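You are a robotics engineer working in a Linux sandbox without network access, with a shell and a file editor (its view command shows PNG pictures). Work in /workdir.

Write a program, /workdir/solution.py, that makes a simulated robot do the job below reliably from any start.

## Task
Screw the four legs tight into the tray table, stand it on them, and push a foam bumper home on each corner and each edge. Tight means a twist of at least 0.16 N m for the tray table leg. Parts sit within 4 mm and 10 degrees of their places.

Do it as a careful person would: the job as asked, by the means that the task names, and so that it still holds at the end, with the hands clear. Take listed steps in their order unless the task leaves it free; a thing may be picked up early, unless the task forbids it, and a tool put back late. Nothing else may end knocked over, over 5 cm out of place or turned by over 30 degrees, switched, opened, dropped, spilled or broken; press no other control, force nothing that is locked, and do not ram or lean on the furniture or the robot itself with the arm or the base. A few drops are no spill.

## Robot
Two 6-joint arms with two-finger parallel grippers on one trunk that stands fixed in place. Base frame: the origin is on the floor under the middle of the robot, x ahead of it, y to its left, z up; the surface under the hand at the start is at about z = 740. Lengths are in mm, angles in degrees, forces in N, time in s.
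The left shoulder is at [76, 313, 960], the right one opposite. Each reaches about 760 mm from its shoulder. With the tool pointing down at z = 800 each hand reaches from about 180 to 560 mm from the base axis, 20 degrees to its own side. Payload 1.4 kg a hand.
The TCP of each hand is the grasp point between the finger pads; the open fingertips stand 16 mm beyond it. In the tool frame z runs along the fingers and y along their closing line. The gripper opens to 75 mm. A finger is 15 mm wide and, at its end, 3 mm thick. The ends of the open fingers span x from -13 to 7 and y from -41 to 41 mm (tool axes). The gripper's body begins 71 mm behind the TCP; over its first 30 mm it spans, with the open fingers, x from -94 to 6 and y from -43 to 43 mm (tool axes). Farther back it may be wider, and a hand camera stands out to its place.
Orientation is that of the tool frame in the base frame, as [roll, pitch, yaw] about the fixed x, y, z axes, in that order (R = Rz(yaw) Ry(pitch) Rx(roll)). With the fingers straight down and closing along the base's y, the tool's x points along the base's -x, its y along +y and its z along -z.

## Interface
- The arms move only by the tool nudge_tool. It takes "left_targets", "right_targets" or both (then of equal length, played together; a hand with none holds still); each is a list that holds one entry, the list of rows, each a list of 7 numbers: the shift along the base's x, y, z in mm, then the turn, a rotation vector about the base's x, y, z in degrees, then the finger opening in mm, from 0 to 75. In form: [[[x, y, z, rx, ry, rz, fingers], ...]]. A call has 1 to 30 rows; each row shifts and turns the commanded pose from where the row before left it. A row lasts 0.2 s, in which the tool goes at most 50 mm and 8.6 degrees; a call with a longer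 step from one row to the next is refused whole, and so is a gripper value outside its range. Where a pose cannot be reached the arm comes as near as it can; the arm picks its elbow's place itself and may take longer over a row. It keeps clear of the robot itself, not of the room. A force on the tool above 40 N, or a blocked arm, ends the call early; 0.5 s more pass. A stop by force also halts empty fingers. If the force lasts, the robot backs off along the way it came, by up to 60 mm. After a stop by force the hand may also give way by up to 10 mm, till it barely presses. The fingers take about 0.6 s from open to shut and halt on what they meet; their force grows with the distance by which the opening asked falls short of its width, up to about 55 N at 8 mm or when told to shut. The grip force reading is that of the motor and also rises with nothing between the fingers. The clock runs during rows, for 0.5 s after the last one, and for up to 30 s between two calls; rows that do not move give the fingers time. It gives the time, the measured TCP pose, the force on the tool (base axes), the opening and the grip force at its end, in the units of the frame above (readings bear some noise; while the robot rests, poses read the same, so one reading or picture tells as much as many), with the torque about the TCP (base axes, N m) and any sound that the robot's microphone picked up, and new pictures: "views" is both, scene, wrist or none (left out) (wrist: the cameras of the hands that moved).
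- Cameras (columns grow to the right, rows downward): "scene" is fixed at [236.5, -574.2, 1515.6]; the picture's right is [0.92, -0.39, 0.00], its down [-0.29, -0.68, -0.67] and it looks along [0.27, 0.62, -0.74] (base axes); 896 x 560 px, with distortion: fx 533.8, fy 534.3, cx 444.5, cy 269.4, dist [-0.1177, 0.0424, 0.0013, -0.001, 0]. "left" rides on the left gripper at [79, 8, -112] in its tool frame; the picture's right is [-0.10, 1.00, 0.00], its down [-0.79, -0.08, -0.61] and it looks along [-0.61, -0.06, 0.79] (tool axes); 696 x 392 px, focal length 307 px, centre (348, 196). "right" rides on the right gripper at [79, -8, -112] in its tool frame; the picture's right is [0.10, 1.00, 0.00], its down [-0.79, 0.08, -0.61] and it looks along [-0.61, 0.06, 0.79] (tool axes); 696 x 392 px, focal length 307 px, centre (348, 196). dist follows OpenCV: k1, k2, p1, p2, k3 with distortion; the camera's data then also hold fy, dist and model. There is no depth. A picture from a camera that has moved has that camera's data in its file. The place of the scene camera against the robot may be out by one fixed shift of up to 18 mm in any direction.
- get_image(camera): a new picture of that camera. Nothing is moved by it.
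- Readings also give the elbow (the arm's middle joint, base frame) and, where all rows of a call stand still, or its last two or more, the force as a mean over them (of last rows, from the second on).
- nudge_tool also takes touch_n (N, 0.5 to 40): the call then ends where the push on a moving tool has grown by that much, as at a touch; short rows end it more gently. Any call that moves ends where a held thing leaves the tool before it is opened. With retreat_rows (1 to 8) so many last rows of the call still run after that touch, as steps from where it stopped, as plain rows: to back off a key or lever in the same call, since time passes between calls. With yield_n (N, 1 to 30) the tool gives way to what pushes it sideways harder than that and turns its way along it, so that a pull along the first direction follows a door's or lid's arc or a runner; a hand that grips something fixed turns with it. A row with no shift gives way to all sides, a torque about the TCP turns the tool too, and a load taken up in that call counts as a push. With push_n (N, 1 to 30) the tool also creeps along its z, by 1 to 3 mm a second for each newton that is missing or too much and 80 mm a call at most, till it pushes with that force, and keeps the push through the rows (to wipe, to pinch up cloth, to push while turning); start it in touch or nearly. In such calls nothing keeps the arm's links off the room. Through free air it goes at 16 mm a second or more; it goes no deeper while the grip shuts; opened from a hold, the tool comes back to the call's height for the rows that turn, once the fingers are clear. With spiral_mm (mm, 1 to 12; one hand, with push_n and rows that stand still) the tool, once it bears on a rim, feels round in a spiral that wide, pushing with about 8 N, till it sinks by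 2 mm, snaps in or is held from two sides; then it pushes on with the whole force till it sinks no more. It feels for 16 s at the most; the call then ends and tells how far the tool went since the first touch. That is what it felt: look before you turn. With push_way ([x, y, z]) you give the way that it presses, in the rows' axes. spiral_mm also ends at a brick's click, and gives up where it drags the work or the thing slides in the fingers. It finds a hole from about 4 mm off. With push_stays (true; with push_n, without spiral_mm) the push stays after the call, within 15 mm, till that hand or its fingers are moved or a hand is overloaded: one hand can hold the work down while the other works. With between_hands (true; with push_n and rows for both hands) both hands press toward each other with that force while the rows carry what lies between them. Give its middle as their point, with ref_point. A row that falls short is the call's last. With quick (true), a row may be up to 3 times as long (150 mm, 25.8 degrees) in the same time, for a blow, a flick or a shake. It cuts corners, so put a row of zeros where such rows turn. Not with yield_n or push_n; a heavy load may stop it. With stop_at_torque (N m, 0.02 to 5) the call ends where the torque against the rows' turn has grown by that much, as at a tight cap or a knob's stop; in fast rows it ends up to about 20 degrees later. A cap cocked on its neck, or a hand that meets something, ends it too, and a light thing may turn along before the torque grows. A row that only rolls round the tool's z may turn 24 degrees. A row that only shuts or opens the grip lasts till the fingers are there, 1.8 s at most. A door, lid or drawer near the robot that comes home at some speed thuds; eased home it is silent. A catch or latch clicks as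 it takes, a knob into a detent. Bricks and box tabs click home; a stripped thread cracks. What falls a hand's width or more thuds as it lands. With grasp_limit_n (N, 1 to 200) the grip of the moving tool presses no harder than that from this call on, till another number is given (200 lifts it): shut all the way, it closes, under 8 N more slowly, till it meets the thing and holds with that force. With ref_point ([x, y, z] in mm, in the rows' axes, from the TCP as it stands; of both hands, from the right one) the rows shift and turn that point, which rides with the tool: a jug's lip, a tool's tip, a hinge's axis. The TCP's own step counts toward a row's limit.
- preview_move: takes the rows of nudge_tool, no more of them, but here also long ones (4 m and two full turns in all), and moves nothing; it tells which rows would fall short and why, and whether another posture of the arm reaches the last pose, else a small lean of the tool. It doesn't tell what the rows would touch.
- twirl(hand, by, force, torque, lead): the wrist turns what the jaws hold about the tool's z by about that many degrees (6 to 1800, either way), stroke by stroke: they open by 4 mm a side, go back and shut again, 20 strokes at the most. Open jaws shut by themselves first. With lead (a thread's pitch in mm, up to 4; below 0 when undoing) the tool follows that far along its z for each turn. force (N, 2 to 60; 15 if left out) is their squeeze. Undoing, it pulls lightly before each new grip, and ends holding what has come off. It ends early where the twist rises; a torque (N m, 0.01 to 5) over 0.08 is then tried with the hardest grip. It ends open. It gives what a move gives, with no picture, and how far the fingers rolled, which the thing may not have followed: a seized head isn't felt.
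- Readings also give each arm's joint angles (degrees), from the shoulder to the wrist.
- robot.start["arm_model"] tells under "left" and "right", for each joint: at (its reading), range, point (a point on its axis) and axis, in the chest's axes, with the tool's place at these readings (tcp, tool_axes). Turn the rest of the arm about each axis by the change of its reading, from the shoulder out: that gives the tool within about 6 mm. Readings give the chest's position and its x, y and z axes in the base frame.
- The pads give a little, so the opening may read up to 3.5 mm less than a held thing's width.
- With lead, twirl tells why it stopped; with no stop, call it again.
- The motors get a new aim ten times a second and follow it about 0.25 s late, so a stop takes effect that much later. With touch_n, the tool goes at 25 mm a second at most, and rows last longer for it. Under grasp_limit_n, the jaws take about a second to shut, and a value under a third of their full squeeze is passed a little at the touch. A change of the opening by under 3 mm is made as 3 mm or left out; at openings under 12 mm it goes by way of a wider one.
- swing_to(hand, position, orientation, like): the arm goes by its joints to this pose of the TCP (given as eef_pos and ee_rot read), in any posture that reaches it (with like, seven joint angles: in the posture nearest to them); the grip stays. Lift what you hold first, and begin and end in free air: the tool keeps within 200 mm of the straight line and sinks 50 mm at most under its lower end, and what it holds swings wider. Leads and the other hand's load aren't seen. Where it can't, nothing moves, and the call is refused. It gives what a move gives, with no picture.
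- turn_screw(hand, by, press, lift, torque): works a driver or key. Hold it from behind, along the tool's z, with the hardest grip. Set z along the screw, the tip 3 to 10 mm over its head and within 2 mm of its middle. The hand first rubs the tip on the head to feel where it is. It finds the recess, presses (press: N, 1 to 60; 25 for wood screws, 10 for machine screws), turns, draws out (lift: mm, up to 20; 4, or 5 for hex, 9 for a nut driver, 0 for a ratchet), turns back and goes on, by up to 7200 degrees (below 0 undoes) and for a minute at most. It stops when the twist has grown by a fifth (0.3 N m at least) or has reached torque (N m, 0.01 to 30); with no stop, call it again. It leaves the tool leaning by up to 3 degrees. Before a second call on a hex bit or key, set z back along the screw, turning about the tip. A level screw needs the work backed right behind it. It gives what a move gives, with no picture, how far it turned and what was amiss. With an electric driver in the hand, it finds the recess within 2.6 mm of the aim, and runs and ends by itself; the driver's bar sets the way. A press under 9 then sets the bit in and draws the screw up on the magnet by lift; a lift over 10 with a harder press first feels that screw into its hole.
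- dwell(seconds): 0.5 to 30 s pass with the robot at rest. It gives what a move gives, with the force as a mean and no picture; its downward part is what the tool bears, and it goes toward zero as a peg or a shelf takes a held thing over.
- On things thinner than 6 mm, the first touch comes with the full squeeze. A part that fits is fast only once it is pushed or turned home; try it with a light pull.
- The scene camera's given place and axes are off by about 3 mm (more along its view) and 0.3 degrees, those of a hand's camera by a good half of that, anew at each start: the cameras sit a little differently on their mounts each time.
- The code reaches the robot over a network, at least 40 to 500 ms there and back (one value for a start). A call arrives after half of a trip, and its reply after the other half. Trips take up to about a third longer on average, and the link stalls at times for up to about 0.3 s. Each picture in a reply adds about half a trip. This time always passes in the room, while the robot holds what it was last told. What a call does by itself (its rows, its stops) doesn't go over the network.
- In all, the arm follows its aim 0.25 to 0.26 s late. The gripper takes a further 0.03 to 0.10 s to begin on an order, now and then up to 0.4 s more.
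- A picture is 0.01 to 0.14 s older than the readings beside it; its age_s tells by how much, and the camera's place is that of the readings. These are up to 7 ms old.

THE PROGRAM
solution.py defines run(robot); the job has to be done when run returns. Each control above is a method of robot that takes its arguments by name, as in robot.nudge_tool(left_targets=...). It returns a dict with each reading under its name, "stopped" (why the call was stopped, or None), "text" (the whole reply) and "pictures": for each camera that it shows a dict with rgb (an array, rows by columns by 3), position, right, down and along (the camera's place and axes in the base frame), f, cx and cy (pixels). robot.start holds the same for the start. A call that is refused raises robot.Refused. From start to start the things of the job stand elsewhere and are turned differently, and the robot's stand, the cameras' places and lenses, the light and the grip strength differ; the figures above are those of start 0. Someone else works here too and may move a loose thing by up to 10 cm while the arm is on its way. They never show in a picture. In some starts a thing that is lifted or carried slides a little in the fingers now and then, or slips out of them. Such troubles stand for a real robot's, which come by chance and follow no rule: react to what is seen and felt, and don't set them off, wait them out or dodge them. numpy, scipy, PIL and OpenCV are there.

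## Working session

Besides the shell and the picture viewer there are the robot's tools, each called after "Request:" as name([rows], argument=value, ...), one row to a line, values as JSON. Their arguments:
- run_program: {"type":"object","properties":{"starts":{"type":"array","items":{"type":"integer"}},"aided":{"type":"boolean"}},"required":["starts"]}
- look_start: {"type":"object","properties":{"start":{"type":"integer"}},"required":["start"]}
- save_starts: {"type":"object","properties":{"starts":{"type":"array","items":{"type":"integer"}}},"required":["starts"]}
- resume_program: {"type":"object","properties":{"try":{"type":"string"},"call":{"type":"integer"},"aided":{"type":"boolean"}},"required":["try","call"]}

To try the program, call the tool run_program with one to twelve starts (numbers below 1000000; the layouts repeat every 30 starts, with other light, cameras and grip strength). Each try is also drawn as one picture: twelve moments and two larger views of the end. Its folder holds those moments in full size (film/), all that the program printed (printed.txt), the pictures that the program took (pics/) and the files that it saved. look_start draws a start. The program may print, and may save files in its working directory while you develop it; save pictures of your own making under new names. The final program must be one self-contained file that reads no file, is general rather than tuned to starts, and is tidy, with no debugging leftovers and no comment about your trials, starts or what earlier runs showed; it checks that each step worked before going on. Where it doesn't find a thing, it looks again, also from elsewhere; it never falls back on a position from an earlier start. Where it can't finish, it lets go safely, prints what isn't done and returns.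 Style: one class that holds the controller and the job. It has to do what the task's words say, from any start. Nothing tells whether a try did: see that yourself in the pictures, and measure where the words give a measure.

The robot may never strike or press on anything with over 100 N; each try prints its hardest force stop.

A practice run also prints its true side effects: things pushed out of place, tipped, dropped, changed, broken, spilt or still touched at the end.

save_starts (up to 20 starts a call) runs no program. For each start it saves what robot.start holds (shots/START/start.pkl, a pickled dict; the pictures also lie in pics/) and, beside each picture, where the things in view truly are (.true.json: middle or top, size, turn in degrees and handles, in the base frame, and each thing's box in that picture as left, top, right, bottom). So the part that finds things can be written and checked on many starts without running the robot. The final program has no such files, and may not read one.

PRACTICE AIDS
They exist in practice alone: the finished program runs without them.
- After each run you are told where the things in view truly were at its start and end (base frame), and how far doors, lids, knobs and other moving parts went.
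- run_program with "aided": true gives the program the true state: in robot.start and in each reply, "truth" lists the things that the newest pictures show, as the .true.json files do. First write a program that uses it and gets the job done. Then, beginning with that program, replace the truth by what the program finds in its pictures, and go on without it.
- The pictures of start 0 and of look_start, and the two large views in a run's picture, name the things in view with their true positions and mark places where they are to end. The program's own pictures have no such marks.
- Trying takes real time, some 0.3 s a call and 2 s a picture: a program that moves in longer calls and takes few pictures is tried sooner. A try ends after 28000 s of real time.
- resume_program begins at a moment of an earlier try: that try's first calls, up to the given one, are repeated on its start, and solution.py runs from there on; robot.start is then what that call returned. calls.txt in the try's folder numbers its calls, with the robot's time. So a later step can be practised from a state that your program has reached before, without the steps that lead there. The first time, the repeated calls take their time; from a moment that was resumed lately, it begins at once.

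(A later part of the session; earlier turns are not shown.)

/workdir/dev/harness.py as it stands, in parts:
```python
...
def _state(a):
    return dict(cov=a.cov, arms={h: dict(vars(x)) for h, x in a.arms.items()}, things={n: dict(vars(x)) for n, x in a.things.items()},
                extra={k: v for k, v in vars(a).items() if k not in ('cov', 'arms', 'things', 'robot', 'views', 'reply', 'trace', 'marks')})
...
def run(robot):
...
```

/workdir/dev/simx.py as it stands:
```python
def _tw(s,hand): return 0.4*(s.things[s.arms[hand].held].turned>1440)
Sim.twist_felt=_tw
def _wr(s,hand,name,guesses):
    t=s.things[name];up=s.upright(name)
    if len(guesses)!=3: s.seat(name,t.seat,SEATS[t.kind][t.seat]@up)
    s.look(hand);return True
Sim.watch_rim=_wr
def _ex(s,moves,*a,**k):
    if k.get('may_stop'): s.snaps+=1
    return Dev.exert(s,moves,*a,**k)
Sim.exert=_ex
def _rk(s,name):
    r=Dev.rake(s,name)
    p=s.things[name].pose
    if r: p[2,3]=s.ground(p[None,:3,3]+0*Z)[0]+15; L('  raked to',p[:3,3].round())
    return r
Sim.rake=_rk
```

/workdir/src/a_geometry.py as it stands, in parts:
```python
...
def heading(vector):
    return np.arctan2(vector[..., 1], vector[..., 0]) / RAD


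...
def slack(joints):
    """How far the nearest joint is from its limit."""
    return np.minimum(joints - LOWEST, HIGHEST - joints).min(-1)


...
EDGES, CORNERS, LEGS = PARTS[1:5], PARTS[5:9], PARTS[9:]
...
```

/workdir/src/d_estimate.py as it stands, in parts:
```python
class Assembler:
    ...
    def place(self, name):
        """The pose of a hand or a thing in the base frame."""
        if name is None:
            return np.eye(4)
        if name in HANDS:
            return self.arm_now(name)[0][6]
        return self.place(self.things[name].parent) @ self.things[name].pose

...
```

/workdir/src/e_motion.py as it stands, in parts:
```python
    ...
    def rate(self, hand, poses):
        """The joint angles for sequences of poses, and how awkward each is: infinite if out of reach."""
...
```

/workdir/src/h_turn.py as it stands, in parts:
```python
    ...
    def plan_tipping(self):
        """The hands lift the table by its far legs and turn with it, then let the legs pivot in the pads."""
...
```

```bash
cd /workdir; tail -60 /tmp/sim/10.txt | cut -c1-220; grep -n "def shift_tray" -A95 src/g_legs.py
```

```text
  grip right 0 -> 28 [0, 0, 0]
MARK shift_tray 
MARK drag 
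  grip left 0 -> 28 [0, 0, 0]
  grip right 0 -> 28 [0, 0, 0]
MARK shift_tray 
MARK drag 
  grip left 0 -> 28 [0, 0, 0]
  grip right 0 -> 28 [0, 0, 0]
MARK shift_tray 
MARK drag 
  grip left 0 -> 28 [0, 0, 0]
  grip right 0 -> 28 [0, 0, 0]
MARK shift_tray 
MARK drag 
  grip left 0 -> 28 [0, 0, 0]
  grip right 0 -> 28 [0, 0, 0]
MARK shift_tray 
MARK drag 
  grip left 0 -> 28 [0, 0, 0]
  grip right 0 -> 28 [0, 0, 0]
MARK shift_tray 
MARK drag 
  grip left 0 -> 28 [0, 0, 0]
  grip right 0 -> 28 [0, 0, 0]
MARK shift_tray 
MARK drag 
  grip left 0 -> 28 [0, 0, 0]
  grip right 0 -> 28 [0, 0, 0]
MARK shift_tray 
MARK drag 
  grip left 0 -> 28 [0, 0, 0]
  grip right 0 -> 28 [0, 0, 0]
MARK shift_tray 
MARK drag 
  grip left 0 -> 28 [0, 0, 0]
  grip right 0 -> 28 [0, 0, 0]
MARK shift_tray 
MARK drag 
  grip left 0 -> 28 [0, 0, 0]
  grip right 0 -> 28 [0, 0, 0]
MARK shift_tray 
MARK drag 
  grip left 0 -> 28 [0, 0, 0]
  grip right 0 -> 28 [0, 0, 0]
MARK shift_tray 
MARK drag 
  grip left 0 -> 28 [0, 0, 0]
  grip right 0 -> 28 [0, 0, 0]
MARK shift_tray 
MARK drag 
  grip left 0 -> 28 [0, 0, 0]
  grip right 0 -> 28 [0, 0, 0]
MARK shift_tray 
MARK drag 
  grip left 0 -> 28 [0, 0, 0]
  grip right 0 -> 28 [0, 0, 0]
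MARK let_go 
Not done: the table doesn't stand on its legs; the corner bumper 1 isn't pushed home; the corner bumper 2 isn't pushed home; the corner bumper 3 isn't pushed home; the corner bumper 4 isn't pushed home; the long bumper 1
== 10 calls 546 pics 92 t 1163 cpu 70
242:    def shift_tray(self):
243-        """Slides the tray by two legs or studs to where the free studs are in reach and it lies across."""
244-        tray, board = self.place("tray"), self.place("board")
245-        taken = [self.things[name].seat for name in LEGS]
246-        skew = wrapped(90 - heading(tray[:3, 0]), 180)
247-        turns = np.r_[skew * np.array([0, 0.33, 0.67, 1]), skew - 16, skew + 16, skew - 180 * np.sign(skew)]
248-        x, y, turn = grid(np.arange(max(board[0, 3] - 130, 330), 440, 15), board[1, 3] + np.arange(-120, 121, 15), turns)
249-        share = np.linspace(0, 1, 7)
250-        motions = (shift(np.outer(x - tray[0, 3], share), np.outer(y - tray[1, 3], share), 0) @ shift(*tray[:3, 3])
251-                   @ spin(2, np.outer(turn, share)) @ shift(*-tray[:3, 3]))
252-        free = [index for index in range(4) if index not in taken]
253-        beyond = self.reachable_studs(shift(8, 0, 0) @ motions[:, -1])[1][:, free]
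254-        rim = np.concatenate([block(np.linspace(-153, 153, 14), (-103, 103), [6]),
255-                              block((-153, 153), np.linspace(-103, 103, 10), [6])])
256-        rim = placed_spheres(motions[:, 1:] @ tray, np.c_[rim, np.full(len(rim), 12)])
257-        gaps = self.gap_from([name for name in self.things if name not in self.table_parts()], rim).min(-1)
258-        costs = ((beyond > 0).sum(1) * 3 + beyond.sum(1) / 20 + np.abs(wrapped(turn - skew, 180)) / 8
259-                 + np.maximum(12 - gaps, 0) / 4 + length(np.c_[x - tray[0, 3], y - tray[1, 3]]) / 100)
260-        yaw, lean = grid(np.arange(0, 360, 15), np.arange(-30, 51, 10))
261-        on_leg, on_stud = pointing_down(yaw, lean), pointing_down(yaw, lean) @ shift(-2, 0, -12)
262-        on_stud = shift(0, 0, 2.5 - tip_height(on_stud, 0)) @ on_stud
263-        handles = [(name, shift(*self.stud(self.things[name].seat) + (2 * LEG_HALF - TOP_GRIP) * Z) @ on_leg)
264-                   for name in LEGS if name in self.done]
265-        handles += [("tray", shift(*self.stud(index)) @ on_stud) for index in free]
266-        pairs = sorted(((left, right) for left in handles for right in handles if left is not right),
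267-                       key=lambda pair: sum(length((grasps[0, :3, 3] - BASE[hand])[:2]) ** 2
268-                                            for hand, (_, grasps) in zip(HANDS, pair)))[:4]
269-        order = np.argsort(costs + self.random.uniform(0, 0.5, len(costs)))
270-        for goal in np.r_[order[:4], order[4:200:10]]:
271-            steps = np.concatenate([motions[goal, :1], motions[goal], motions[goal, -1:]])
272-            for pair in pairs:
273-                ways = {hand: steps @ grasps[:, None] for hand, (_, grasps) in zip(HANDS, pair)}
274-                for way in ways.values():
275-                    way[:, [0, -1]] = way[:, [0, -1]] @ WITHDRAWING[1]
276-                plan = self.plan_both_hands([name for name, _ in pair], ways,
277-                                            dict.fromkeys(HANDS, np.abs(lean) / 25), steps)
278-                if plan:
279-                    return self.drag(plan)
280-        raise RuntimeError("the tray can't be slid into reach")
281-
282-    def drag(self, plan):
283-        """Slides the tray along with both hands, pulling as hard as its friction asks."""
284-        self.take_table(plan, 10)
285-        motions = plan.motions[1:-1]
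286-        tray, starts = self.place("tray"), np.array([self.place(hand)[:3, 3] for hand in HANDS])
287-        corners = carry(motions @ tray, block((-120, 120), (-85, 85), [0]))
288-        rubbing = unit(np.diff(corners, axis=0)) * TRAY_FRICTION / 4
289-        grips = carry(motions[1:], starts)
290-        span, middle = grips[:, 0] - grips[:, 1], grips.mean(1, keepdims=True)
291-        couple = np.cross(np.cross(corners[1:] - middle, rubbing).sum(1) * Z, span) / length(span)[:, None] ** 2
292-        self.exert({hand: (motions[1:] @ self.place(hand), rubbing.sum(1) / 2 + SIDE[hand] * couple)
293-                    for hand in HANDS}, 0.3, 2)
294-        self.relax(*HANDS)
295-        ends = np.array([self.place(hand)[:3, 3] for hand in HANDS])
296-        turn = spin(2, heading(ends[0] - ends[1]) - heading(starts[0] - starts[1]))
297-        self.things["tray"].pose = shift(*ends.mean(0)[:2], 0) @ turn @ shift(*-starts.mean(0)[:2], 0) @ tray
298-        self.loosen("tray", (5, 5, 0, 0, 0, 2.5))
299-        for hand in HANDS:
300-            self.release(hand, LEG_OPENING + 10)
301-        self.confirm("tray")
302-
```

```bash
cd /workdir; cat src/j_job.py; sed -n 190,241p src/g_legs.py; cat dev/sim.py | head -80
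```

```text
    # ------------------------------------------------------------------------------------ the job

    def next_step(self):
        """Does the next thing that the state of the table calls for."""
        for name in PARTS:
            if self.things[name].lost and (name == "tray" or self.searches[name] < 3):
                self.searches[name] += 1
                self.find(name)
                self.searches[name] = 0
                return None
        for name in EDGES:
            if self.is_known(name) and not self.things[name].is_clear:
                return self.check_slot(name)
        if not self.done.issuperset(LEGS):
            return self.next_leg_step()
        if self.tilt() < 50:
            plan = self.plan_tipping()
            return self.tip_onto_edge(plan) if plan else self.shift_tray()
        if self.tilt() < 150:
            plan = self.plan_standing()
            if plan is None:
                raise RuntimeError("the table can't be taken onto its feet")
            return self.tip_onto_feet(plan)
        return self.next_bumper_step()

    def let_go(self):
        """After a mishap, puts back what the hands carry and draws them away."""
        if self.things["tray"].parent:
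            try:
                self.carry_table(shift(0, 0, [-self.lowest("tray")[1]]), [0])
            finally:
                self.attach("tray", None)
                self.loosen("tray", (10, 10, 5, 8, 8, 5))
        for hand in sorted(HANDS, key=lambda hand: bool(self.riders(hand))):
            arm, carried = self.arms[hand], self.riders(hand)
            self.take_over(hand)
            if carried and arm.width > 3:
                self.glide(hand, shift(0, 0, 15) @ self.place(hand), may_stop=True)
                self.put_back(hand)
            elif carried:
                self.lose(carried[0])
                arm.held = None
            elif arm.held or self.way_clearance(hand, arm.joints) < 15:
                if arm.held and arm.width > 3:
                    self.grip(hand, min(arm.width + 20, 75))
                arm.held = None
                self.back_off(hand)

    def put_back(self, hand):
        """Puts what the hand carries where it was taken from, or failing that lets it go."""
        name = self.arms[hand].held
        try:
            self.set_down(hand, self.things[name].origin, FOAM_OPENING)
        except RuntimeError:
            self.lose(name)
            self.release(hand, LEG_OPENING)

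    def left_to_do(self):
        missing = [f"the {name} isn't screwed tight" for name in LEGS if name not in self.done]
        missing += ["the table doesn't stand on its legs"] * int("tray" not in self.things or self.tilt() < 170)
        return missing + [f"the {name} isn't pushed home" for name in BUMPERS if name not in self.done]

    def attempt(self, action):
        """Runs an action and tells whether it went without a mishap."""
        try:
            action()
            return True
        except (RuntimeError, self.robot.Refused) as mishap:
            print(f"{action.__name__}: {mishap}")
            return False

    def run(self):
        """Works step by step till all is done, or till too many steps have brought nothing."""
        patience = PATIENCE if self.attempt(self.survey) else 0
        while patience > 0 and self.left_to_do():
            before = len(self.left_to_do())
            patience -= 1
            if not self.attempt(self.next_step):
                patience -= 2
                self.attempt(self.let_go) or self.attempt(self.let_go)
            if len(self.left_to_do()) < min(before, self.least_left):
                patience, self.least_left = PATIENCE, len(self.left_to_do())
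        if "tray" in self.things:
            self.attempt(self.let_go)
            self.attempt(self.withdraw)
        print("Not done: " + "; ".join(self.left_to_do()) if self.left_to_do() else "The table is assembled.")

    def withdraw(self):
        for hand in HANDS:
            self.park(hand)
                       key=lambda index: (-nearer[index], -self.stud(index)[0]))
        if not studs:
            return self.shift_tray()
        for index in studs:
            hand = HANDS[nearer[index]]
            for name in loose:
                if self.place(name)[2, 2] > 0.97 and self.top_grasp(hand, name) is not None:
                    self.set_on_stud(hand, name, index)
                    return self.screw_in(hand, name)
        slab = placed_spheres(self.place("tray"), SHAPES["tray"].spheres)
        loose.sort(key=lambda name: self.place(name)[0, 3] / 3 + between(self.spheres_of([name]), slab))
        for name in loose:
            self.confirm(name)
            if self.stand_up(name, HANDS[nearer[studs[0]]]):
                return None
        for name in loose:
            if self.rake(name):
                return None
        raise RuntimeError("no loose leg is within reach")

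    # ------------------------------------------------------------------------ moving the whole tray

    def table_parts(self):
        return ["tray"] + self.riders("tray")

    def plan_both_hands(self, parts, ways, costs, motions):
        """The best ways, one for each hand, on which the hands hold two parts of the table and keep apart."""
        options = []
        for hand, name in zip(HANDS, parts):
            others = [part for part in self.table_parts() if part != name]
            totals = self.feasible(hand, ways[hand], costs[hand], LEG_OPENING, [name], 3, carried=(others, motions))
            best = np.argsort(totals)[:min(24, np.isfinite(totals).sum())]
            if not len(best):
                return None
            spheres = self.spheres_at(hand, self.joints_for(hand, ways[hand][best]), LEG_OPENING)
            options.append((best, totals[best], spheres[..., SPARSE, :]))
        (left, left_costs, left_spheres), (right, right_costs, right_spheres) = options
        gaps = between(left_spheres[:, None], right_spheres[None]).min(-1)
        totals = np.where(gaps > ARM_GAP + 6, left_costs[:, None] + right_costs + 80 / np.maximum(gaps, 1), np.inf)
        i, j = np.unravel_index(np.argmin(totals), totals.shape)
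        if not np.isfinite(totals[i, j]):
            return None
        return SimpleNamespace(parts=parts, motions=motions, cost=totals[i, j],
                               ways={"left": ways["left"][left[i]], "right": ways["right"][right[j]]})

    def take_table(self, plan, squeeze):
        """Each hand grips a leg or a stud; the first two poses of its way lead in to the grasp."""
        grasps = {hand: inverse(self.place(name)) @ plan.ways[hand][1] for hand, name in zip(HANDS, plan.parts)}
        for hand, name in zip(HANDS, plan.parts):
            self.reach(hand, name, grasps[hand], LEG_OPENING, inverse(plan.ways[hand][1]) @ plan.ways[hand][0])
            self.clasp(hand, name, 29 if name in LEGS else 8, squeeze)

"""sim.py MAIN state...   (state: start number of /tmp/sv, or run:call) kinematic dry run without pictures"""
exec(open('/workdir/dev/lib.py').read())
VERB='-v' in sys.argv
import collections
class Fake:
    class Refused(Exception): pass
    def __init__(s,a): s.a=a
    def __getattr__(s,name):
        def call(**k):
            _REC.n+=1;_REC.t+=.6;d=collections.defaultdict(lambda:[0,0,0]);d['stopped']=None;d['text']=''
            if _REC.n>3000: raise SystemExit('too many calls')
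            for h in HANDS:
                arm=s.a.arms[h];d[h+'_joint angles']=to_readings(h,arm.aim);d[h+'_grip_width']=max(arm.opening,s.a.fake_width.get(h,0) if arm.opening<1 else 0)
                for r in k.get(h+'_targets',[[]])[0]: assert max(length(np.array(r[:3]))/50,length(np.array(r[3:6]))/8.6)<=(3 if k.get('quick') else 1),r
            _REC.t+=.2*max(len(k.get(h+'_targets',[[]])[0]) for h in HANDS)
            return d
        return call
class Sim(Dev):
    def look(s,hand):
        s.pics+=1;_REC.n+=1;_REC.t+=1.1
        return {n:SimpleNamespace(pixels=300,share=1,worst=1) for n in s.things}
    def pictures(s,*hands):
        s.pics+=len(hands);_REC.n+=1;_REC.t+=1.1;return list(hands)
    def absorb(s,view): return {n:SimpleNamespace(pixels=300,share=1,worst=1) for n in s.things}
    def survey(s): pass
    def clasp(s,hand,name,width,*a,**k):
        s.fake_width[hand]=width-1;return super().clasp(hand,name,width,*a,**k)
    def learn_friction(s,*a): pass
def sim_state(x):
    a=Sim.__new__(Sim);a.views=[];a.trace=[];a.marks={}
    if ':' in x: r,n=x.split(':');_load(a,pickle.loads(run_of(r)['marks'][int(n)]))
    else: _load(a,pickle.load(open(f'/workdir/dev/sv/sv{x}.pkl','rb')))
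    a.robot=Fake(a);a.pics=0;a.fake_width={h:x.width for h,x in a.arms.items() if x.held}
    for arm in a.arms.values(): arm.size=(392,696);arm.focal=307;arm.centre=np.array([347.5,195.5])
    return a
_REC=SimpleNamespace(n=0,t=0,truth=None)
if os.path.exists('/workdir/dev/simx.py'): exec(open('/workdir/dev/simx.py').read())
if __name__=='__main__' and sys.argv[0].endswith('sim.py'):
    exec(open(f'/workdir/dev/{sys.argv[1]}.py').read())
    for x in [x for x in sys.argv[2:] if x!='-v']:
        a=sim_state(x);_REC.n=_REC.t=0;t=time.time()
        try: main(a)
        except BaseException: print(_tb.format_exc()[-900:])
        print('==',x,'calls',_REC.n,'pics',a.pics,'t',round(_REC.t),'cpu',round(time.time()-t),flush=True)
```

```bash
cd /workdir; cat src/e_motion.py
```

```text
    # ------------------------------------------------------------------------------------ moving

    def read(self, reply):
        self.snaps += "snap" in reply["text"]
        for hand, arm in self.arms.items():
            joints, finer = from_readings(hand, reply[hand + "_joint angles"]), solve(hand, read_pose(reply, hand))
            joints = finer if np.abs(finer - joints).max() < 0.4 else joints
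            arm.width = reply[hand + "_grip_width"]
            if np.abs(joints - arm.joints).max() + np.abs(arm.command - joints - arm.lag).max() > 0.02:
                self.set_joints(hand, joints, arm.command - joints)

    def take_over(self, hand):
        """Commands the arm to where it is: a stop, or many rows, leave its command unknown."""
        arm = self.arms[hand]
        arm.command = arm.aim = np.clip(arm.joints, LOWEST, HIGHEST)
        arm.load, arm.way, arm.lag, arm.placed = np.zeros(6), np.zeros(6), np.zeros(6), None
        arm.rows = 0
        pose = tool(hand, arm.command)
        angles = Rotation.from_matrix(pose[:3, :3]).as_euler("xyz", degrees=True)
        try:
            self.read(self.robot.swing_to(hand=hand, position=pose[:3, 3].tolist(),
                                          orientation=angles.tolist(),
                                          like=to_readings(hand, arm.command)))
        except self.robot.Refused:
            pass

    def friction(self, hand, joints):
        """How far each joint's command has to lead for it to move."""
        return self.arms[hand].friction + LOADED_FRICTION * np.abs(own_weight(chain(hand, joints)))

    def rows_for(self, tracks, hold, stretch=1):
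        """Turns tracks of aims and loads into rows that make up for friction and the slow wrist."""
        commands = {}
        for hand, track in tracks.items():
            arm = self.arms[hand]
            track = np.concatenate([track, track[-1:].repeat(hold, 0)])
            steps = np.diff(track, axis=0)[:, :6]
            lead = np.concatenate([(steps[:-1] + steps[1:]) / 2, np.zeros((1, 6))]) * LEAD_ROWS
            commands[hand] = [arm.command]
            for point, step, ahead, friction in zip(track[1:], steps, lead, self.friction(hand, track[1:, :6])):
                arm.way = np.where(np.abs(step) > 0.01, np.sign(step), arm.way)
                commands[hand].append(np.clip(
                    point[:6] + point[6:] + ahead + arm.bias + arm.way * friction, LOWEST, HIGHEST))
            arm.rows += len(steps)
            arm.aim, arm.load, arm.command = track[-1, :6], track[-1, 6:], commands[hand][-1]
        for _ in range(6):
            poses = {hand: tool(hand, np.array(joints)) for hand, joints in commands.items()}
            rows = {hand: difference(pose[1:], pose[:-1]) for hand, pose in poses.items()}
            too_long = np.any([(length(row[:, :3]) > 49 * stretch) | (length(row[:, 3:]) > 8.5 * stretch)
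                               for row in rows.values()], 0)
            if not too_long.any():
                break
            for joints in commands.values():
                for i in np.flatnonzero(too_long)[::-1]:
                    joints.insert(i + 1, (joints[i] + joints[i + 1]) / 2)
        return {hand: np.c_[row, np.full(len(row), self.arms[hand].opening)] for hand, row in rows.items()}

    def send(self, rows, **options):
        """Plays rows, and tells why they were cut short if they were; both arms are then taken over."""
        count = len(next(iter(rows.values())))
        for first in range(0, count, 30):
            targets = {hand + "_targets": [row[first:first + 30].tolist()] for hand, row in rows.items()}
            self.reply = self.robot.nudge_tool(**targets, **options)
            self.read(self.reply)
            trouble = self.reply["stopped"] or "out of reach" * ("out of reach" in self.reply["text"])
            if not trouble and first + 30 >= count and any(self.is_astray(hand) for hand in rows):
                trouble = "the arm didn't follow"
            if trouble:
                for hand in HANDS if self.reply["stopped"] else rows:
                    self.take_over(hand)
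                return trouble
        return None

    def is_astray(self, hand):
        arm = self.arms[hand]
        return not arm.load.any() and np.abs(arm.aim - arm.joints).max() > 12

    def drive(self, paths, pace=1.0, hold=1, loads=None, fingers=(None, None), at_once=False,
              least=1e-3, may_stop=False, **options):
        """Moves arms together through joint angles.

        Loads are command offsets that make forces; fingers are openings for before and after;
        least is the least number of rows for each step.  At once means in one call: an arm that
        ends a call under a heavy load counts as blocked.
        """
        points = {}
        for hand, path in paths.items():
            arm, path = self.arms[hand], np.reshape(path, (-1, 6))
            load = np.broadcast_to(0 if loads is None else loads[hand], path.shape)
            start = np.r_[arm.joints if loads is None else arm.aim, arm.load]
            points[hand] = np.vstack([start, np.c_[path, load]])
            arm.opening = arm.opening if fingers[0] is None else float(fingers[0])
        rows_needed = least
        for hand, track in points.items():
            poses = tool(hand, track[:, :6] + track[:, 6:])
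            steps = difference(poses[1:], poses[:-1])
            rows_needed = np.maximum(rows_needed, np.max(
                [length(steps[:, :3]) / 38, length(steps[:, 3:]) / 6.5,
                 np.abs(np.diff(track, axis=0)).max(1) / 7], 0) / pace)
        clock = np.r_[0, np.cumsum(rows_needed)]
        if at_once:
            clock *= min(1, 22.9 / clock[-1])
        parts, is_quick = int(np.ceil(clock[-1] / 23)), bool(pace > 1.1)
        before = {hand: self.arms[hand].joints for hand in paths}
        for part in range(parts):
            count = int(np.ceil(clock[-1] / parts * 1.1 + min(clock[-1], 1.5) - 0.3)) or 1
            speeds = np.minimum(np.minimum(np.arange(count) + 1, count - np.arange(count)), 2.5)
            times = (part + np.r_[0, np.cumsum(speeds)] / speeds.sum()) * clock[-1] / parts
            tracks = {hand: np.transpose([np.interp(times, clock, column) for column in track.T])
                      for hand, track in points.items()}
            rows = self.rows_for(tracks, hold if part == parts - 1 else 0, 3 if is_quick else 1)
            for hand in paths:
                if part == 0 and fingers[0] is not None:
                    rows[hand] = np.vstack([self.finger_row(hand, fingers[0]), rows[hand]])
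                if part == parts - 1 and fingers[1] is not None:
                    rows[hand] = np.vstack([rows[hand], self.finger_row(hand, fingers[1])])
            stopped = self.send(rows, **options, **({"quick": True} if is_quick else {}))
            if stopped and may_stop:
                return
            if stopped:
                raise RuntimeError(f"a move was stopped: {stopped}")
        if loads is None and hold >= 2 and fingers[1] is None:
            for hand in paths:
                self.learn_friction(hand, before[hand])

    def learn_friction(self, hand, before):
        arm = self.arms[hand]
        miss = (arm.aim - arm.joints) * (np.abs(arm.aim - before) > 1)
        if np.abs(miss).max() < 1.6:
            arm.lessons += 1
            miss *= max(1 / (arm.lessons + 5), 0.05)
            arm.bias = np.clip(arm.bias + miss, -0.8, 0.8)
            arm.friction = np.clip(arm.friction + miss * arm.way, 0.4 * IDLE_FRICTION, 2 * IDLE_FRICTION)

    def settle(self, hand, pose, tolerances, tries=3):
        """Corrects the tool till it is within these tolerances of a pose; gives the share that it misses by."""
        arm = self.arms[hand]
        for attempt in range(tries + 1):
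            miss = np.abs(difference(pose, self.place(hand)) / tolerances).max()
            if miss < 1 or attempt == tries:
                return miss
            step = self.joints_for(hand, pose, arm.lag) - arm.joints
            worth_it = np.abs(step) > np.array([0.2, 0.1, 0.1, 0.3, 0.3, 0.5])
            start = np.where(worth_it, arm.joints, arm.aim)
            trim = np.where(step * arm.way > 0, arm.load + arm.aim - start, arm.load * ~worth_it)
            self.send(self.rows_for({hand: np.c_[[start, start + worth_it * step], [trim, trim]]}, 2))

    def glide(self, hand, poses, pace=0.4, hold=2, **options):
        """Moves the tool straight to a pose, or through several."""
        if poses.ndim == 2:
            poses = straight(self.place(hand), poses, 4)
        self.drive({hand: self.joint_path(hand, poses)}, pace, hold, **options)

    def within_reach(self, hand, poses):
        """The poses, leaned about the fingers as far as it takes to keep the elbow and the wrist off their stops."""
        leans = np.arange(0, 20.0)[:, None]
        outward = shift(*poses[:, :3, 3].T) @ spin(2, heading(poses[:, :3, 3] - BASE[hand]))
        options = outward @ spin(1, -leans) @ inverse(outward) @ poses
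        joints = solve(hand, inverse(self.footing(hand)) @ options)
        excess = np.maximum(STRETCHED - joints[..., 2], 0) + np.maximum(joints[..., 3] - CROOKED, 0)
        return options[np.argmin(excess + leans / 4, 0), np.arange(len(poses))]

    def joint_path(self, hand, poses, loads=0.0):
        """The readings along a way, with the backlash that each joint's direction brings."""
        arm, poses = self.arms[hand], self.within_reach(hand, poses)
        steps = np.diff(self.joints_for(hand, np.concatenate([[self.place(hand)], poses])), axis=0)
        ways = np.where(np.abs(steps) > 0.02, np.sign(steps), arm.way)
        return self.joints_for(hand, poses, ways * FRICTION + loads)

    def exert(self, moves, pace=0.4, hold=1, **options):
        """Moves tools together; moves gives each hand's poses, and the forces and moments to exert there."""
        paths, loads = {}, {}
        for hand, (poses, forces, *moments) in moves.items():
            frames = chain(hand, self.joints_for(hand, self.within_reach(hand, poses)))
            twisting = sum((joint_axes(frames) * moment[..., None, :]).sum(-1) for moment in moments)
            loads[hand] = (torques(frames, frames[:, 6, :3, 3], forces) + twisting) / STIFFNESS
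            paths[hand] = self.joint_path(hand, poses, loads[hand])
        self.drive(paths, pace, hold, loads, **options)

    def relax(self, *hands):
        """Takes the strain out of arms that press on something."""
        for hand in hands:
            self.arms[hand].way = np.zeros(6)
        self.drive({hand: self.arms[hand].joints for hand in hands})

    def finger_row(self, hand, opening):
        self.arms[hand].opening = float(opening)
        return np.array([[0] * 6 + [opening]], float)

    def grip(self, hand, opening, **options):
        """Sets the fingers and gives the width that they come to."""
        self.send({hand: self.finger_row(hand, opening)}, **options)
        return self.arms[hand].width

    def pictures(self, *hands):
        self.send({hand: self.finger_row(hand, self.arms[hand].opening) for hand in hands}, views="wrist")
        return [self.view_of(hand, self.reply["pictures"][hand]) for hand in hands]

    def look(self, hand):
        """Takes a picture and tells how well it bears out each thing."""
        return self.absorb(self.pictures(hand)[0])

    # ---------------------------------------------------------------------------------- planning

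    def riders(self, name):
        """All things that move with this hand or thing."""
        return [rider for child, thing in self.things.items() if thing.parent == name
                for rider in [child] + self.riders(child)]

    def spheres_of(self, names, frame=None):
        """The spheres that cover these things, in the frame of a hand, a thing or the base."""
        return np.concatenate([np.zeros((0, 4))] + [
            placed_spheres(inverse(self.place(frame)) @ self.place(name),
                           SHAPES[self.things[name].kind].spheres) for name in names])

    def spheres_now(self, hand):
        return arm_spheres(self.arm_now(hand)[0], self.arms[hand].width)

    def gap_from(self, names, spheres):
        """The least distance of each set of spheres from these things."""
        flat, gaps = spheres.reshape(-1, 4), [np.full(spheres.shape[:-1], 99.0)]
        low, high = (flat[:, :3] - flat[:, 3:]).min(0), (flat[:, :3] + flat[:, 3:]).max(0)
        for name in names:
            pose = self.place(name)
            for part in SHAPES[self.things[name].kind].solids:
                middle = (pose @ part.frame)[:3, 3]
                if length(middle - np.clip(middle, low, high)) < length(part.half) + 40:
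                    gaps.append(gap_to(part, pose, spheres))
        return np.min(gaps, (0, -1))

    def floor(self, spheres):
        """The height of the board where a sphere is over it or next to it, and else that of the desk."""
        board = np.abs(spheres[..., :2] - self.place("board")[:2, 3])
        return np.where((board < BOARD_HALF + 3 + spheres[..., 3:]).all(-1), BOARD_TOP, DESK)

    def clearance(self, spheres, ignore=(), floor=True):
        """The least distance of each set of spheres from the things, the desk and the robot's stand."""
        gaps = [gap_to(part, np.eye(4), spheres) for part in ROBOT_SOLIDS]
        if floor:
            gaps.append(spheres[..., 2] - spheres[..., 3] - self.floor(spheres))
        if self.things["tray"].lost:
            top = self.spheres_of(self.table_parts())[:, 2].max() + 15
            gaps.append(gap_to(solid((-280, 280), (-280, 280), (0, top), True),
                               shift(*self.place("tray")[:2, 3], 0), spheres))
        names = [name for name in self.things if name not in ignore]
        return np.minimum(np.min(gaps, (0, -1)), self.gap_from(names, spheres))

    def spheres_at(self, hand, joints, opening):
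        spheres = arm_spheres(self.frames(hand, joints), opening)
        spheres[..., 3] += np.clip(spheres[..., 3] - 6, 0, 4)
        return spheres

    def spheres_taken(self, hand):
        """The room that an arm takes up, and where the robot itself believes it to be."""
        arm = self.arms[hand]
        return np.concatenate([self.spheres_now(hand)[SPARSE], arm_spheres(chain(hand, arm.command), arm.width)[SPARSE]])

    def arm_clearance(self, hand, joints, opening, ignore=(), other=True):
        """The clearance of an arm at these readings; what it holds isn't counted."""
        spheres = self.spheres_at(hand, joints, opening)
        gaps = np.minimum(self.clearance(spheres, list(ignore) + self.riders(hand)), gap_to_self(hand, joints) + 10)
        if other:
            gaps = np.minimum(gaps, between(spheres[..., SPARSE, :], self.spheres_taken(OTHER[hand])) - ARM_GAP + 10)
        return gaps

    def way_clearance(self, hand, joints):
        """The clearance of an arm and of what it holds, at each of these readings."""
        arm, riders = self.arms[hand], self.riders(hand)
        gaps = self.arm_clearance(hand, joints, max(arm.width, arm.opening))
        if riders:
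            spheres = placed_spheres(self.frames(hand, joints)[..., 6, :, :], self.spheres_of(riders, hand))
            gaps = np.minimum(gaps, self.clearance(spheres, riders))
            gaps = np.minimum(gaps, between(spheres, self.spheres_now(OTHER[hand])[SPARSE]) - 15)
        return gaps

    def route(self, hand, goal):
        """A path of joint angles to the goal that keeps clear of everything, or None."""
        start = self.arms[hand].joints
        ends = np.array([start, goal])
        end_gaps, poses = self.way_clearance(hand, ends), self.frames(hand, ends)[:, 6]

        def raised(end, height, back=0):
            shares = np.array([1, 0.75, 0.5])
            options = self.joints_for(hand, shift(0, 0, height * shares) @ poses[end] @ shift(0, 0, -back * shares))
            fine = slack(options) > -25
            return np.clip(options[np.argmax(fine)], LOWEST + 2, HIGHEST - 2) if fine.any() else ends[end]

        detours = [[]] + [[raised(0, first), raised(1, second)] for first, second in
                          ((40, 40), (100, 40), (40, 100), (100, 100), (170, 170))]
        for count in range(120):
            lifts = self.random.uniform(-20, (140, 70), (2, 2)).clip(0)
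            middle = (start + goal) / 2 + self.random.normal([0, -20, -10, 0, 0, 0], [15, 15, 15, 15, 15, 30])
            detours.append([raised(0, *lifts[0]), *[np.clip(middle, LOWEST + 5, HIGHEST - 5)] * (count % 2),
                            raised(1, *lifts[1])])
        best, least = None, -8
        for detour in detours:
            path = subdivided(np.array([start, *detour, goal]), 2.5)
            run = np.r_[0, np.cumsum(length(np.diff(tool(hand, path)[:, :3, 3], axis=0)))]
            needed = np.minimum(22, np.minimum(end_gaps[0] - 2 + run / 6, end_gaps[1] - 2 + (run[-1] - run) / 6))
            spare = (self.way_clearance(hand, path) - needed).min()
            if spare > least:
                best, least = path[1:], spare
            if spare >= 0:
                break
        return best

    def travel(self, hand, goal, hold=1, room=90):
        """Takes an arm to these joint angles, moving the other one out of the way if need be."""
        other = OTHER[hand]
        may_move = not self.arms[other].held
        if self.arms[hand].rows > 150:
            self.take_over(hand)
        if may_move and between(self.spheres_at(hand, goal, 50), self.spheres_now(other)) < room:
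            self.park(other)
        path = self.route(hand, goal)
        if path is None and may_move:
            self.park(other)
        self.follow(hand, self.way_out(hand, goal) if path is None else path, hold)

    def way_out(self, hand, goal):
        """A route to the goal; a hand that is hemmed in first backs off."""
        path = self.route(hand, goal)
        if path is None and self.way_clearance(hand, self.arms[hand].joints) < 22:
            self.back_off(hand)
            path = self.route(hand, goal)
        if path is None:
            raise RuntimeError(f"the {hand} arm has no free way")
        return path

    def follow(self, hand, path, hold):
        """Goes along a route, the slower the nearer it comes to something."""
        joints = np.vstack([self.arms[hand].joints, path])
        steps = length(np.diff(self.spheres_at(hand, joints, 0)[:, [0, 34, 46], :3], axis=0)).max(1)
        gaps = ndimage.minimum_filter1d(self.way_clearance(hand, joints), 3)[1:]
        pace = 1.0 if self.arms[hand].held else 1.4
        self.drive({hand: path}, pace, hold, least=pace * steps / np.interp(gaps, (3, 12, 22), (12, 25, 80)) + 1e-3)

    def is_parked(self, hand):
        return np.abs(self.arms[hand].joints - PARKED * MIRROR[hand]).max() < 6

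    def park(self, hand):
        if not self.is_parked(hand):
            self.follow(hand, self.way_out(hand, PARKED * MIRROR[hand]), 0)

    def rate(self, hand, poses):
        """The joint angles for sequences of poses, and how awkward each is: infinite if out of reach."""
        true = solve(hand, inverse(self.footing(hand)) @ poses)
        rough = true - self.arms[hand].errors[ZERO]
        room = slack(rough).min(-1)
        cost = (np.maximum(9 - room, 0) ** 2 / 20 + (np.abs(rough[..., 4]).max(-1) / 70) ** 4
                + (np.abs(rough[..., 5]).max(-1) / 130) ** 2
                + (np.maximum(STRETCHED + 24 - true[..., 2].min(-1), 0) / 12) ** 2
                + (np.maximum(true[..., 3].max(-1) - CROOKED + 8, 0) / 8) ** 2)
        return rough, np.where(room > 2.5, cost, np.inf)

    def feasible(self, hand, poses, costs, opening, ignore=(), margin=2.5, enough=40, carried=None):
        """The costs of sequences of poses, with awkwardness and closeness added; the cheapest only.

        Carried gives things that move along, and their motion at each pose of the sequence.
        """
        costs, checked = costs + self.rate(hand, poses)[1], np.full(len(poses), np.inf)
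        order = np.argsort(costs)[:min(3000, np.isfinite(costs).sum())]
        batch = max(20, 500 // poses.shape[1])
        for first in range(0, len(order), batch):
            chosen = order[first:first + batch]
            joints = self.joints_for(hand, poses[chosen])
            spheres = self.spheres_at(hand, joints, opening)
            gaps = self.clearance(spheres, [*ignore, *self.riders(hand), *(carried[0] if carried else ())])
            gaps = np.minimum(gaps, gap_to_self(hand, joints) - 7)
            if carried:
                gaps = np.minimum(gaps, self.gap_from(carried[0], placed_spheres(inverse(carried[1]), spheres)))
            gaps = gaps.min(-1)
            checked[chosen] = np.where(gaps > margin, costs[chosen] + 4 / np.maximum(gaps, 1), np.inf)
            if np.isfinite(checked).sum() >= enough:
                break
        return checked

    # ----------------------------------------------------------------------------------- finding

    def survey(self):
        """Looks over the desk from several sides, finds all things and calibrates the arms."""
        for hand in HANDS:
            self.take_over(hand)
            self.arms[hand].opening = 0.0
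        views = []
        for joints in SURVEY:
            self.drive({hand: joints * MIRROR[hand] for hand in HANDS}, hold=2)
            views += self.pictures(*HANDS)
        if not self.search("board", views):
            raise RuntimeError("the work board was not found")
        for name in PARTS[:1] + ["leaflet"] + PARTS[1:]:
            if not self.search(name, views):
                self.lose(name)
        self.revisit(views, [name for name in self.things if self.is_known(name)])
        self.views = views
```

```bash
cd /workdir; cat dev/simall.sh; cat dev/m_legs.py; cat dev/m_all.py; grep -n "def _dump\|def _load\|def _save" -A12 dev/harness.py | head -60; grep -n "^plan\|  plan\|slide" /tmp/sim/10.txt | head -20; head -30 /tmp/sim/10.txt | cut -c1-200
```

```text
#!/bin/bash
# simall.sh states... : mock of the whole job, short report
cd /workdir; mkdir -p /tmp/sim
printf '%s\n' "$@" | xargs -P 2 -I{} sh -c 'OMP_NUM_THREADS=1 OPENBLAS_NUM_THREADS=1 timeout 280 python3 dev/sim.py ${M:-m_all} {} -v > /tmp/sim/{}.txt 2>&1'
for s in "$@"; do f=/tmp/sim/$s.txt
echo "$(tail -1 $f | cut -c1-80) | rake $(grep -c 'MARK rake' $f) drag $(grep -c 'MARK drag' $f) picks $(grep -c 'MARK pick_up' $f) | $(grep -E '^(Not done|The table)' $f | cut -c1-70) $(grep MISHAP $f | cut -c8-70 | sort | uniq -c | tr '\n' ' ')"
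done
def main(a):
    if not a.things: a.survey(); a.mark('surveyed')
    type(a).left_to_do=lambda s:[n for n in LEGS if n not in s.done]
    type(a).survey=lambda s:None
    a.run()
def main(a):
    if RESUME: a.survey = lambda: None
    a.run()
31:def _load(a, st):
32-    a.cov = st['cov']; a.arms = {h: SimpleNamespace(**x) for h, x in st['arms'].items()}
33-    for x in a.arms.values():
34-        if not hasattr(x, 'rows'): vars(x).update(rows=0, lessons=0, bias=np.zeros(6), friction=IDLE_FRICTION.copy())
35-    a.things = {n: SimpleNamespace(**x) for n, x in st['things'].items()}; [vars(t).setdefault('is_clear', True) for t in a.things.values()]; a.done = set(); a.pushes, a.firmness, a.snaps = dict.fromkeys(BUMPERS, 0), dict.fromkeys(BUMPERS, 0), 0; a.searches, a.moves, a.least_left = dict.fromkeys(PARTS, 0), dict.fromkeys(LEGS, 0), np.inf; vars(a).update(st['extra'])
36-def _short(n): return n[0] + n[1] + n[-1]
37-_NAMES = {'tray': 'tray table top', 'leg': 'tray table leg', 'corner bumper': 'corner bumper', 'long bumper': 'long edge bumper', 'short bumper': 'short edge bumper'}
38-def _centre(kind, M):
39-    return carry(M, np.array([{'tray': (0, 0, 8), 'leg': (0, 0, 0), 'corner bumper': (12.9, 12.9, 0)}.get(kind, (0, 4, 0))], float))[0]
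40-class Dev(Assembler):
41-    def __init__(s, robot):
42-        super().__init__(robot); s.trace = []; s.marks = {}
43-    def errs(s, names=None):
2:  plan leg 2 left 6.5 slant 60 at [-8.5 -1.5 11.2] to [270.2  61.3 823. ] [0. 0. 1.]
14:  plan leg 4 left 3.5 slant 52 at [-2.3 -0.2 -6.7] to [308.5  30.2 823. ] [0. 0. 1.]
26:  plan leg 1 None
27:  plan leg 1 left 6.9 slant 91 at [ -9.6  -2.8 -37.3] to [435.  450.9 761. ] [-0.7  0.7 -0. ]
32:  plan leg 1 left 4.2 slant 44 at [-4.7 -1.3  2.9] to [284.9 166.6 823. ] [0. 0. 1.]
44:  plan leg 3 None
45:  plan leg 3 left 7.2 slant 88 at [-11.3  -2.3 -23.5] to [468.9  79.4 761. ] [-0.7 -0.7 -0. ]
50:  plan leg 3 right 6.6 slant 62 at [-9.8  1.1 46.6] to [305.5 -31.  823. ] [0. 0. 1.]
MARK stand_up leg 2 right
  plan leg 2 left 6.5 slant 60 at [-8.5 -1.5 11.2] to [270.2  61.3 823. ] [0. 0. 1.]
MARK pick_up left leg 2 30
  grip left 0 -> 29 [0, 0, 0]
MARK set_down left
MARK set_on_stud right leg 2 0
MARK pick_up right leg 2 29
  grip right 0 -> 28 [0, 0, 0]
  bore [ 0.8 -0.7  9.4] 
  bore [ 0.9 -0.7  1.1] 
MARK screw_in right leg 2
  grip right 0 -> 28 [0, 0, 0]
MARK stand_up leg 4 right
  plan leg 4 left 3.5 slant 52 at [-2.3 -0.2 -6.7] to [308.5  30.2 823. ] [0. 0. 1.]
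MARK pick_up left leg 4 30
  grip left 0 -> 29 [0, 0, 0]
MARK set_down left
MARK set_on_stud right leg 4 3
MARK pick_up right leg 4 29
  grip right 0 -> 28 [0, 0, 0]
  bore [ 0.7 -0.3  9.1] 
  bore [ 0.7 -0.3  1. ] 
MARK screw_in right leg 4
  grip right 0 -> 28 [0, 0, 0]
MARK stand_up leg 1 left
  plan leg 1 None
  plan leg 1 left 6.9 slant 91 at [ -9.6  -2.8 -37.3] to [435.  450.9 761. ] [-0.7  0.7 -0. ]
MARK pick_up left leg 1 30
  grip left 0 -> 29 [0, 0, 0]
MARK set_down left
```

```bash
cd /workdir; sed -n 1,30p dev/harness.py; cat > dev/m_dbg.py <<'EOF'
def main(a):
    type(a).left_to_do=lambda s:[n for n in LEGS if n not in s.done]
    type(a).survey=lambda s:None
    a.run()
    pickle.dump(_state(a), open('/workdir/dev/sv/sv110.pkl','wb'))
    print(a.place('tray')[:3,3], heading(a.place('tray')[:3,0]), a.place('board')[:3,3])
    for n in a.things: print(n, a.place(n)[:3,3].round())
EOF
grep -n "^def \|pickle.dumps" dev/harness.py
```

```text
# ---- development harness
import pickle as _pickle, time as _time, traceback as _tb, signal as _signal, base64 as _b64, zlib as _zlib
np.set_printoptions(precision=1, suppress=True, linewidth=200)
_LOG = open('log.txt', 'w')
def L(*a):
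    print(f'[{_REC.n} {_REC.t:.0f}]', *a, file=_LOG, flush=True)
class _Rec:
    def __init__(s, robot, n=0):
        s.r = robot; s.n = n; s.t = 0; s.Refused = robot.Refused; s.start = robot.start; s.calls = []; s.truth = None; s.t0 = _time.time()
    def __getattr__(s, name):
        def call(**k):
            if s.n > MAX_CALLS or _time.time() - s.t0 > MAX_WALL: raise SystemExit('too long')
            try: d = getattr(s.r, name)(**k)
            except s.Refused as e:
                L('REFUSED', name, e); raise
            s.n += 1; s.t = d.get('time', s.t)
            if d.get('pictures'): s.truth = d.get('truth')
            e = {a: b for a, b in d.items() if a != 'pictures'}; e['n'] = s.n; e['call'] = (name, k)
            e['pictures'] = {c: {a: b for a, b in p.items() if a != 'rgb'} for c, p in d.get('pictures', {}).items()}
            s.calls.append(e)
            if d.get('stopped'): L('STOPPED', d['stopped'])
            for line in d.get('text', '').split('\n'):
                if any(w in line.lower() for w in ('sound', 'heard', 'click', 'thud', 'crack')): L('SOUND', line)
            return d
        return call
def _state(a):
    return dict(cov=a.cov, arms={h: dict(vars(x)) for h, x in a.arms.items()}, things={n: dict(vars(x)) for n, x in a.things.items()},
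                extra={k: v for k, v in vars(a).items() if k not in ('cov', 'arms', 'things', 'robot', 'views', 'reply', 'trace', 'marks')})
7:def L(*a):
28:def _state(a):
31:def _load(a, st):
36:def _short(n): return n[0] + n[1] + n[-1]
38:def _centre(kind, M):
61:        st = _state(s); st.pop('cov'); s.trace.append((_REC.n, view.hand, _pickle.dumps(st)))
96:        L('MARK', tag); s.marks[_REC.n] = _pickle.dumps(_state(s))
100:def _traced(name):
110:def run(robot):
125:def _pf(s, names, index):
129:def _pp(s, name, index, pose, *a, **k):
```

```bash
cd /workdir; python3 dev/sim.py m_dbg 10 2>&1 | tail -20; cat > dev/m_dbg2.py <<'EOF'
def main(a):
    f0=type(a).feasible
    def f(s,hand,poses,costs,*x,**k):
        r=f0(s,hand,poses,costs,*x,**k)
        rough,c=s.rate(hand,poses)
        print('  feas',hand,len(poses),'reach',np.isfinite(c).sum(),'ok',np.isfinite(r).sum(), 'best slack',slack(rough).min(-1).max().round(1))
        return r
    type(a).feasible=f
    print(a.plan_tipping())
EOF
python3 dev/sim.py m_dbg2 110
```

```text
The table is assembled.
[310.4 109.4 752. ] -89.9881452816508 [359.6 109.6 746. ]
board [360. 110. 746.]
tray [310. 109. 752.]
leaflet [715. 110. 746.]
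long bumper 1 [ 357. -115.  762.]
long bumper 2 [ 356. -176.  762.]
short bumper 1 [ 275. -238.  763.]
short bumper 2 [ 434. -241.  762.]
corner bumper 1 [339. 430. 764.]
corner bumper 2 [338. 331. 763.]
corner bumper 3 [248. 332. 763.]
corner bumper 4 [250. 431. 764.]
leg 1 [377. 226. 824.]
leg 2 [377.  -8. 824.]
leg 3 [243. 226. 824.]
leg 4 [243.  -8. 824.]
== 10 calls 198 pics 26 t 548 cpu 12
  feas left 169 reach 72 ok 0 best slack 19.5
  feas left 169 reach 91 ok 0 best slack 20.7
  feas left 169 reach 91 ok 0 best slack 20.7
  feas left 169 reach 108 ok 0 best slack 23.2
  feas left 169 reach 130 ok 0 best slack 26.9
  feas left 169 reach 142 ok 0 best slack 30.2
None
== 110 calls 0 pics 0 t 0 cpu 1
```

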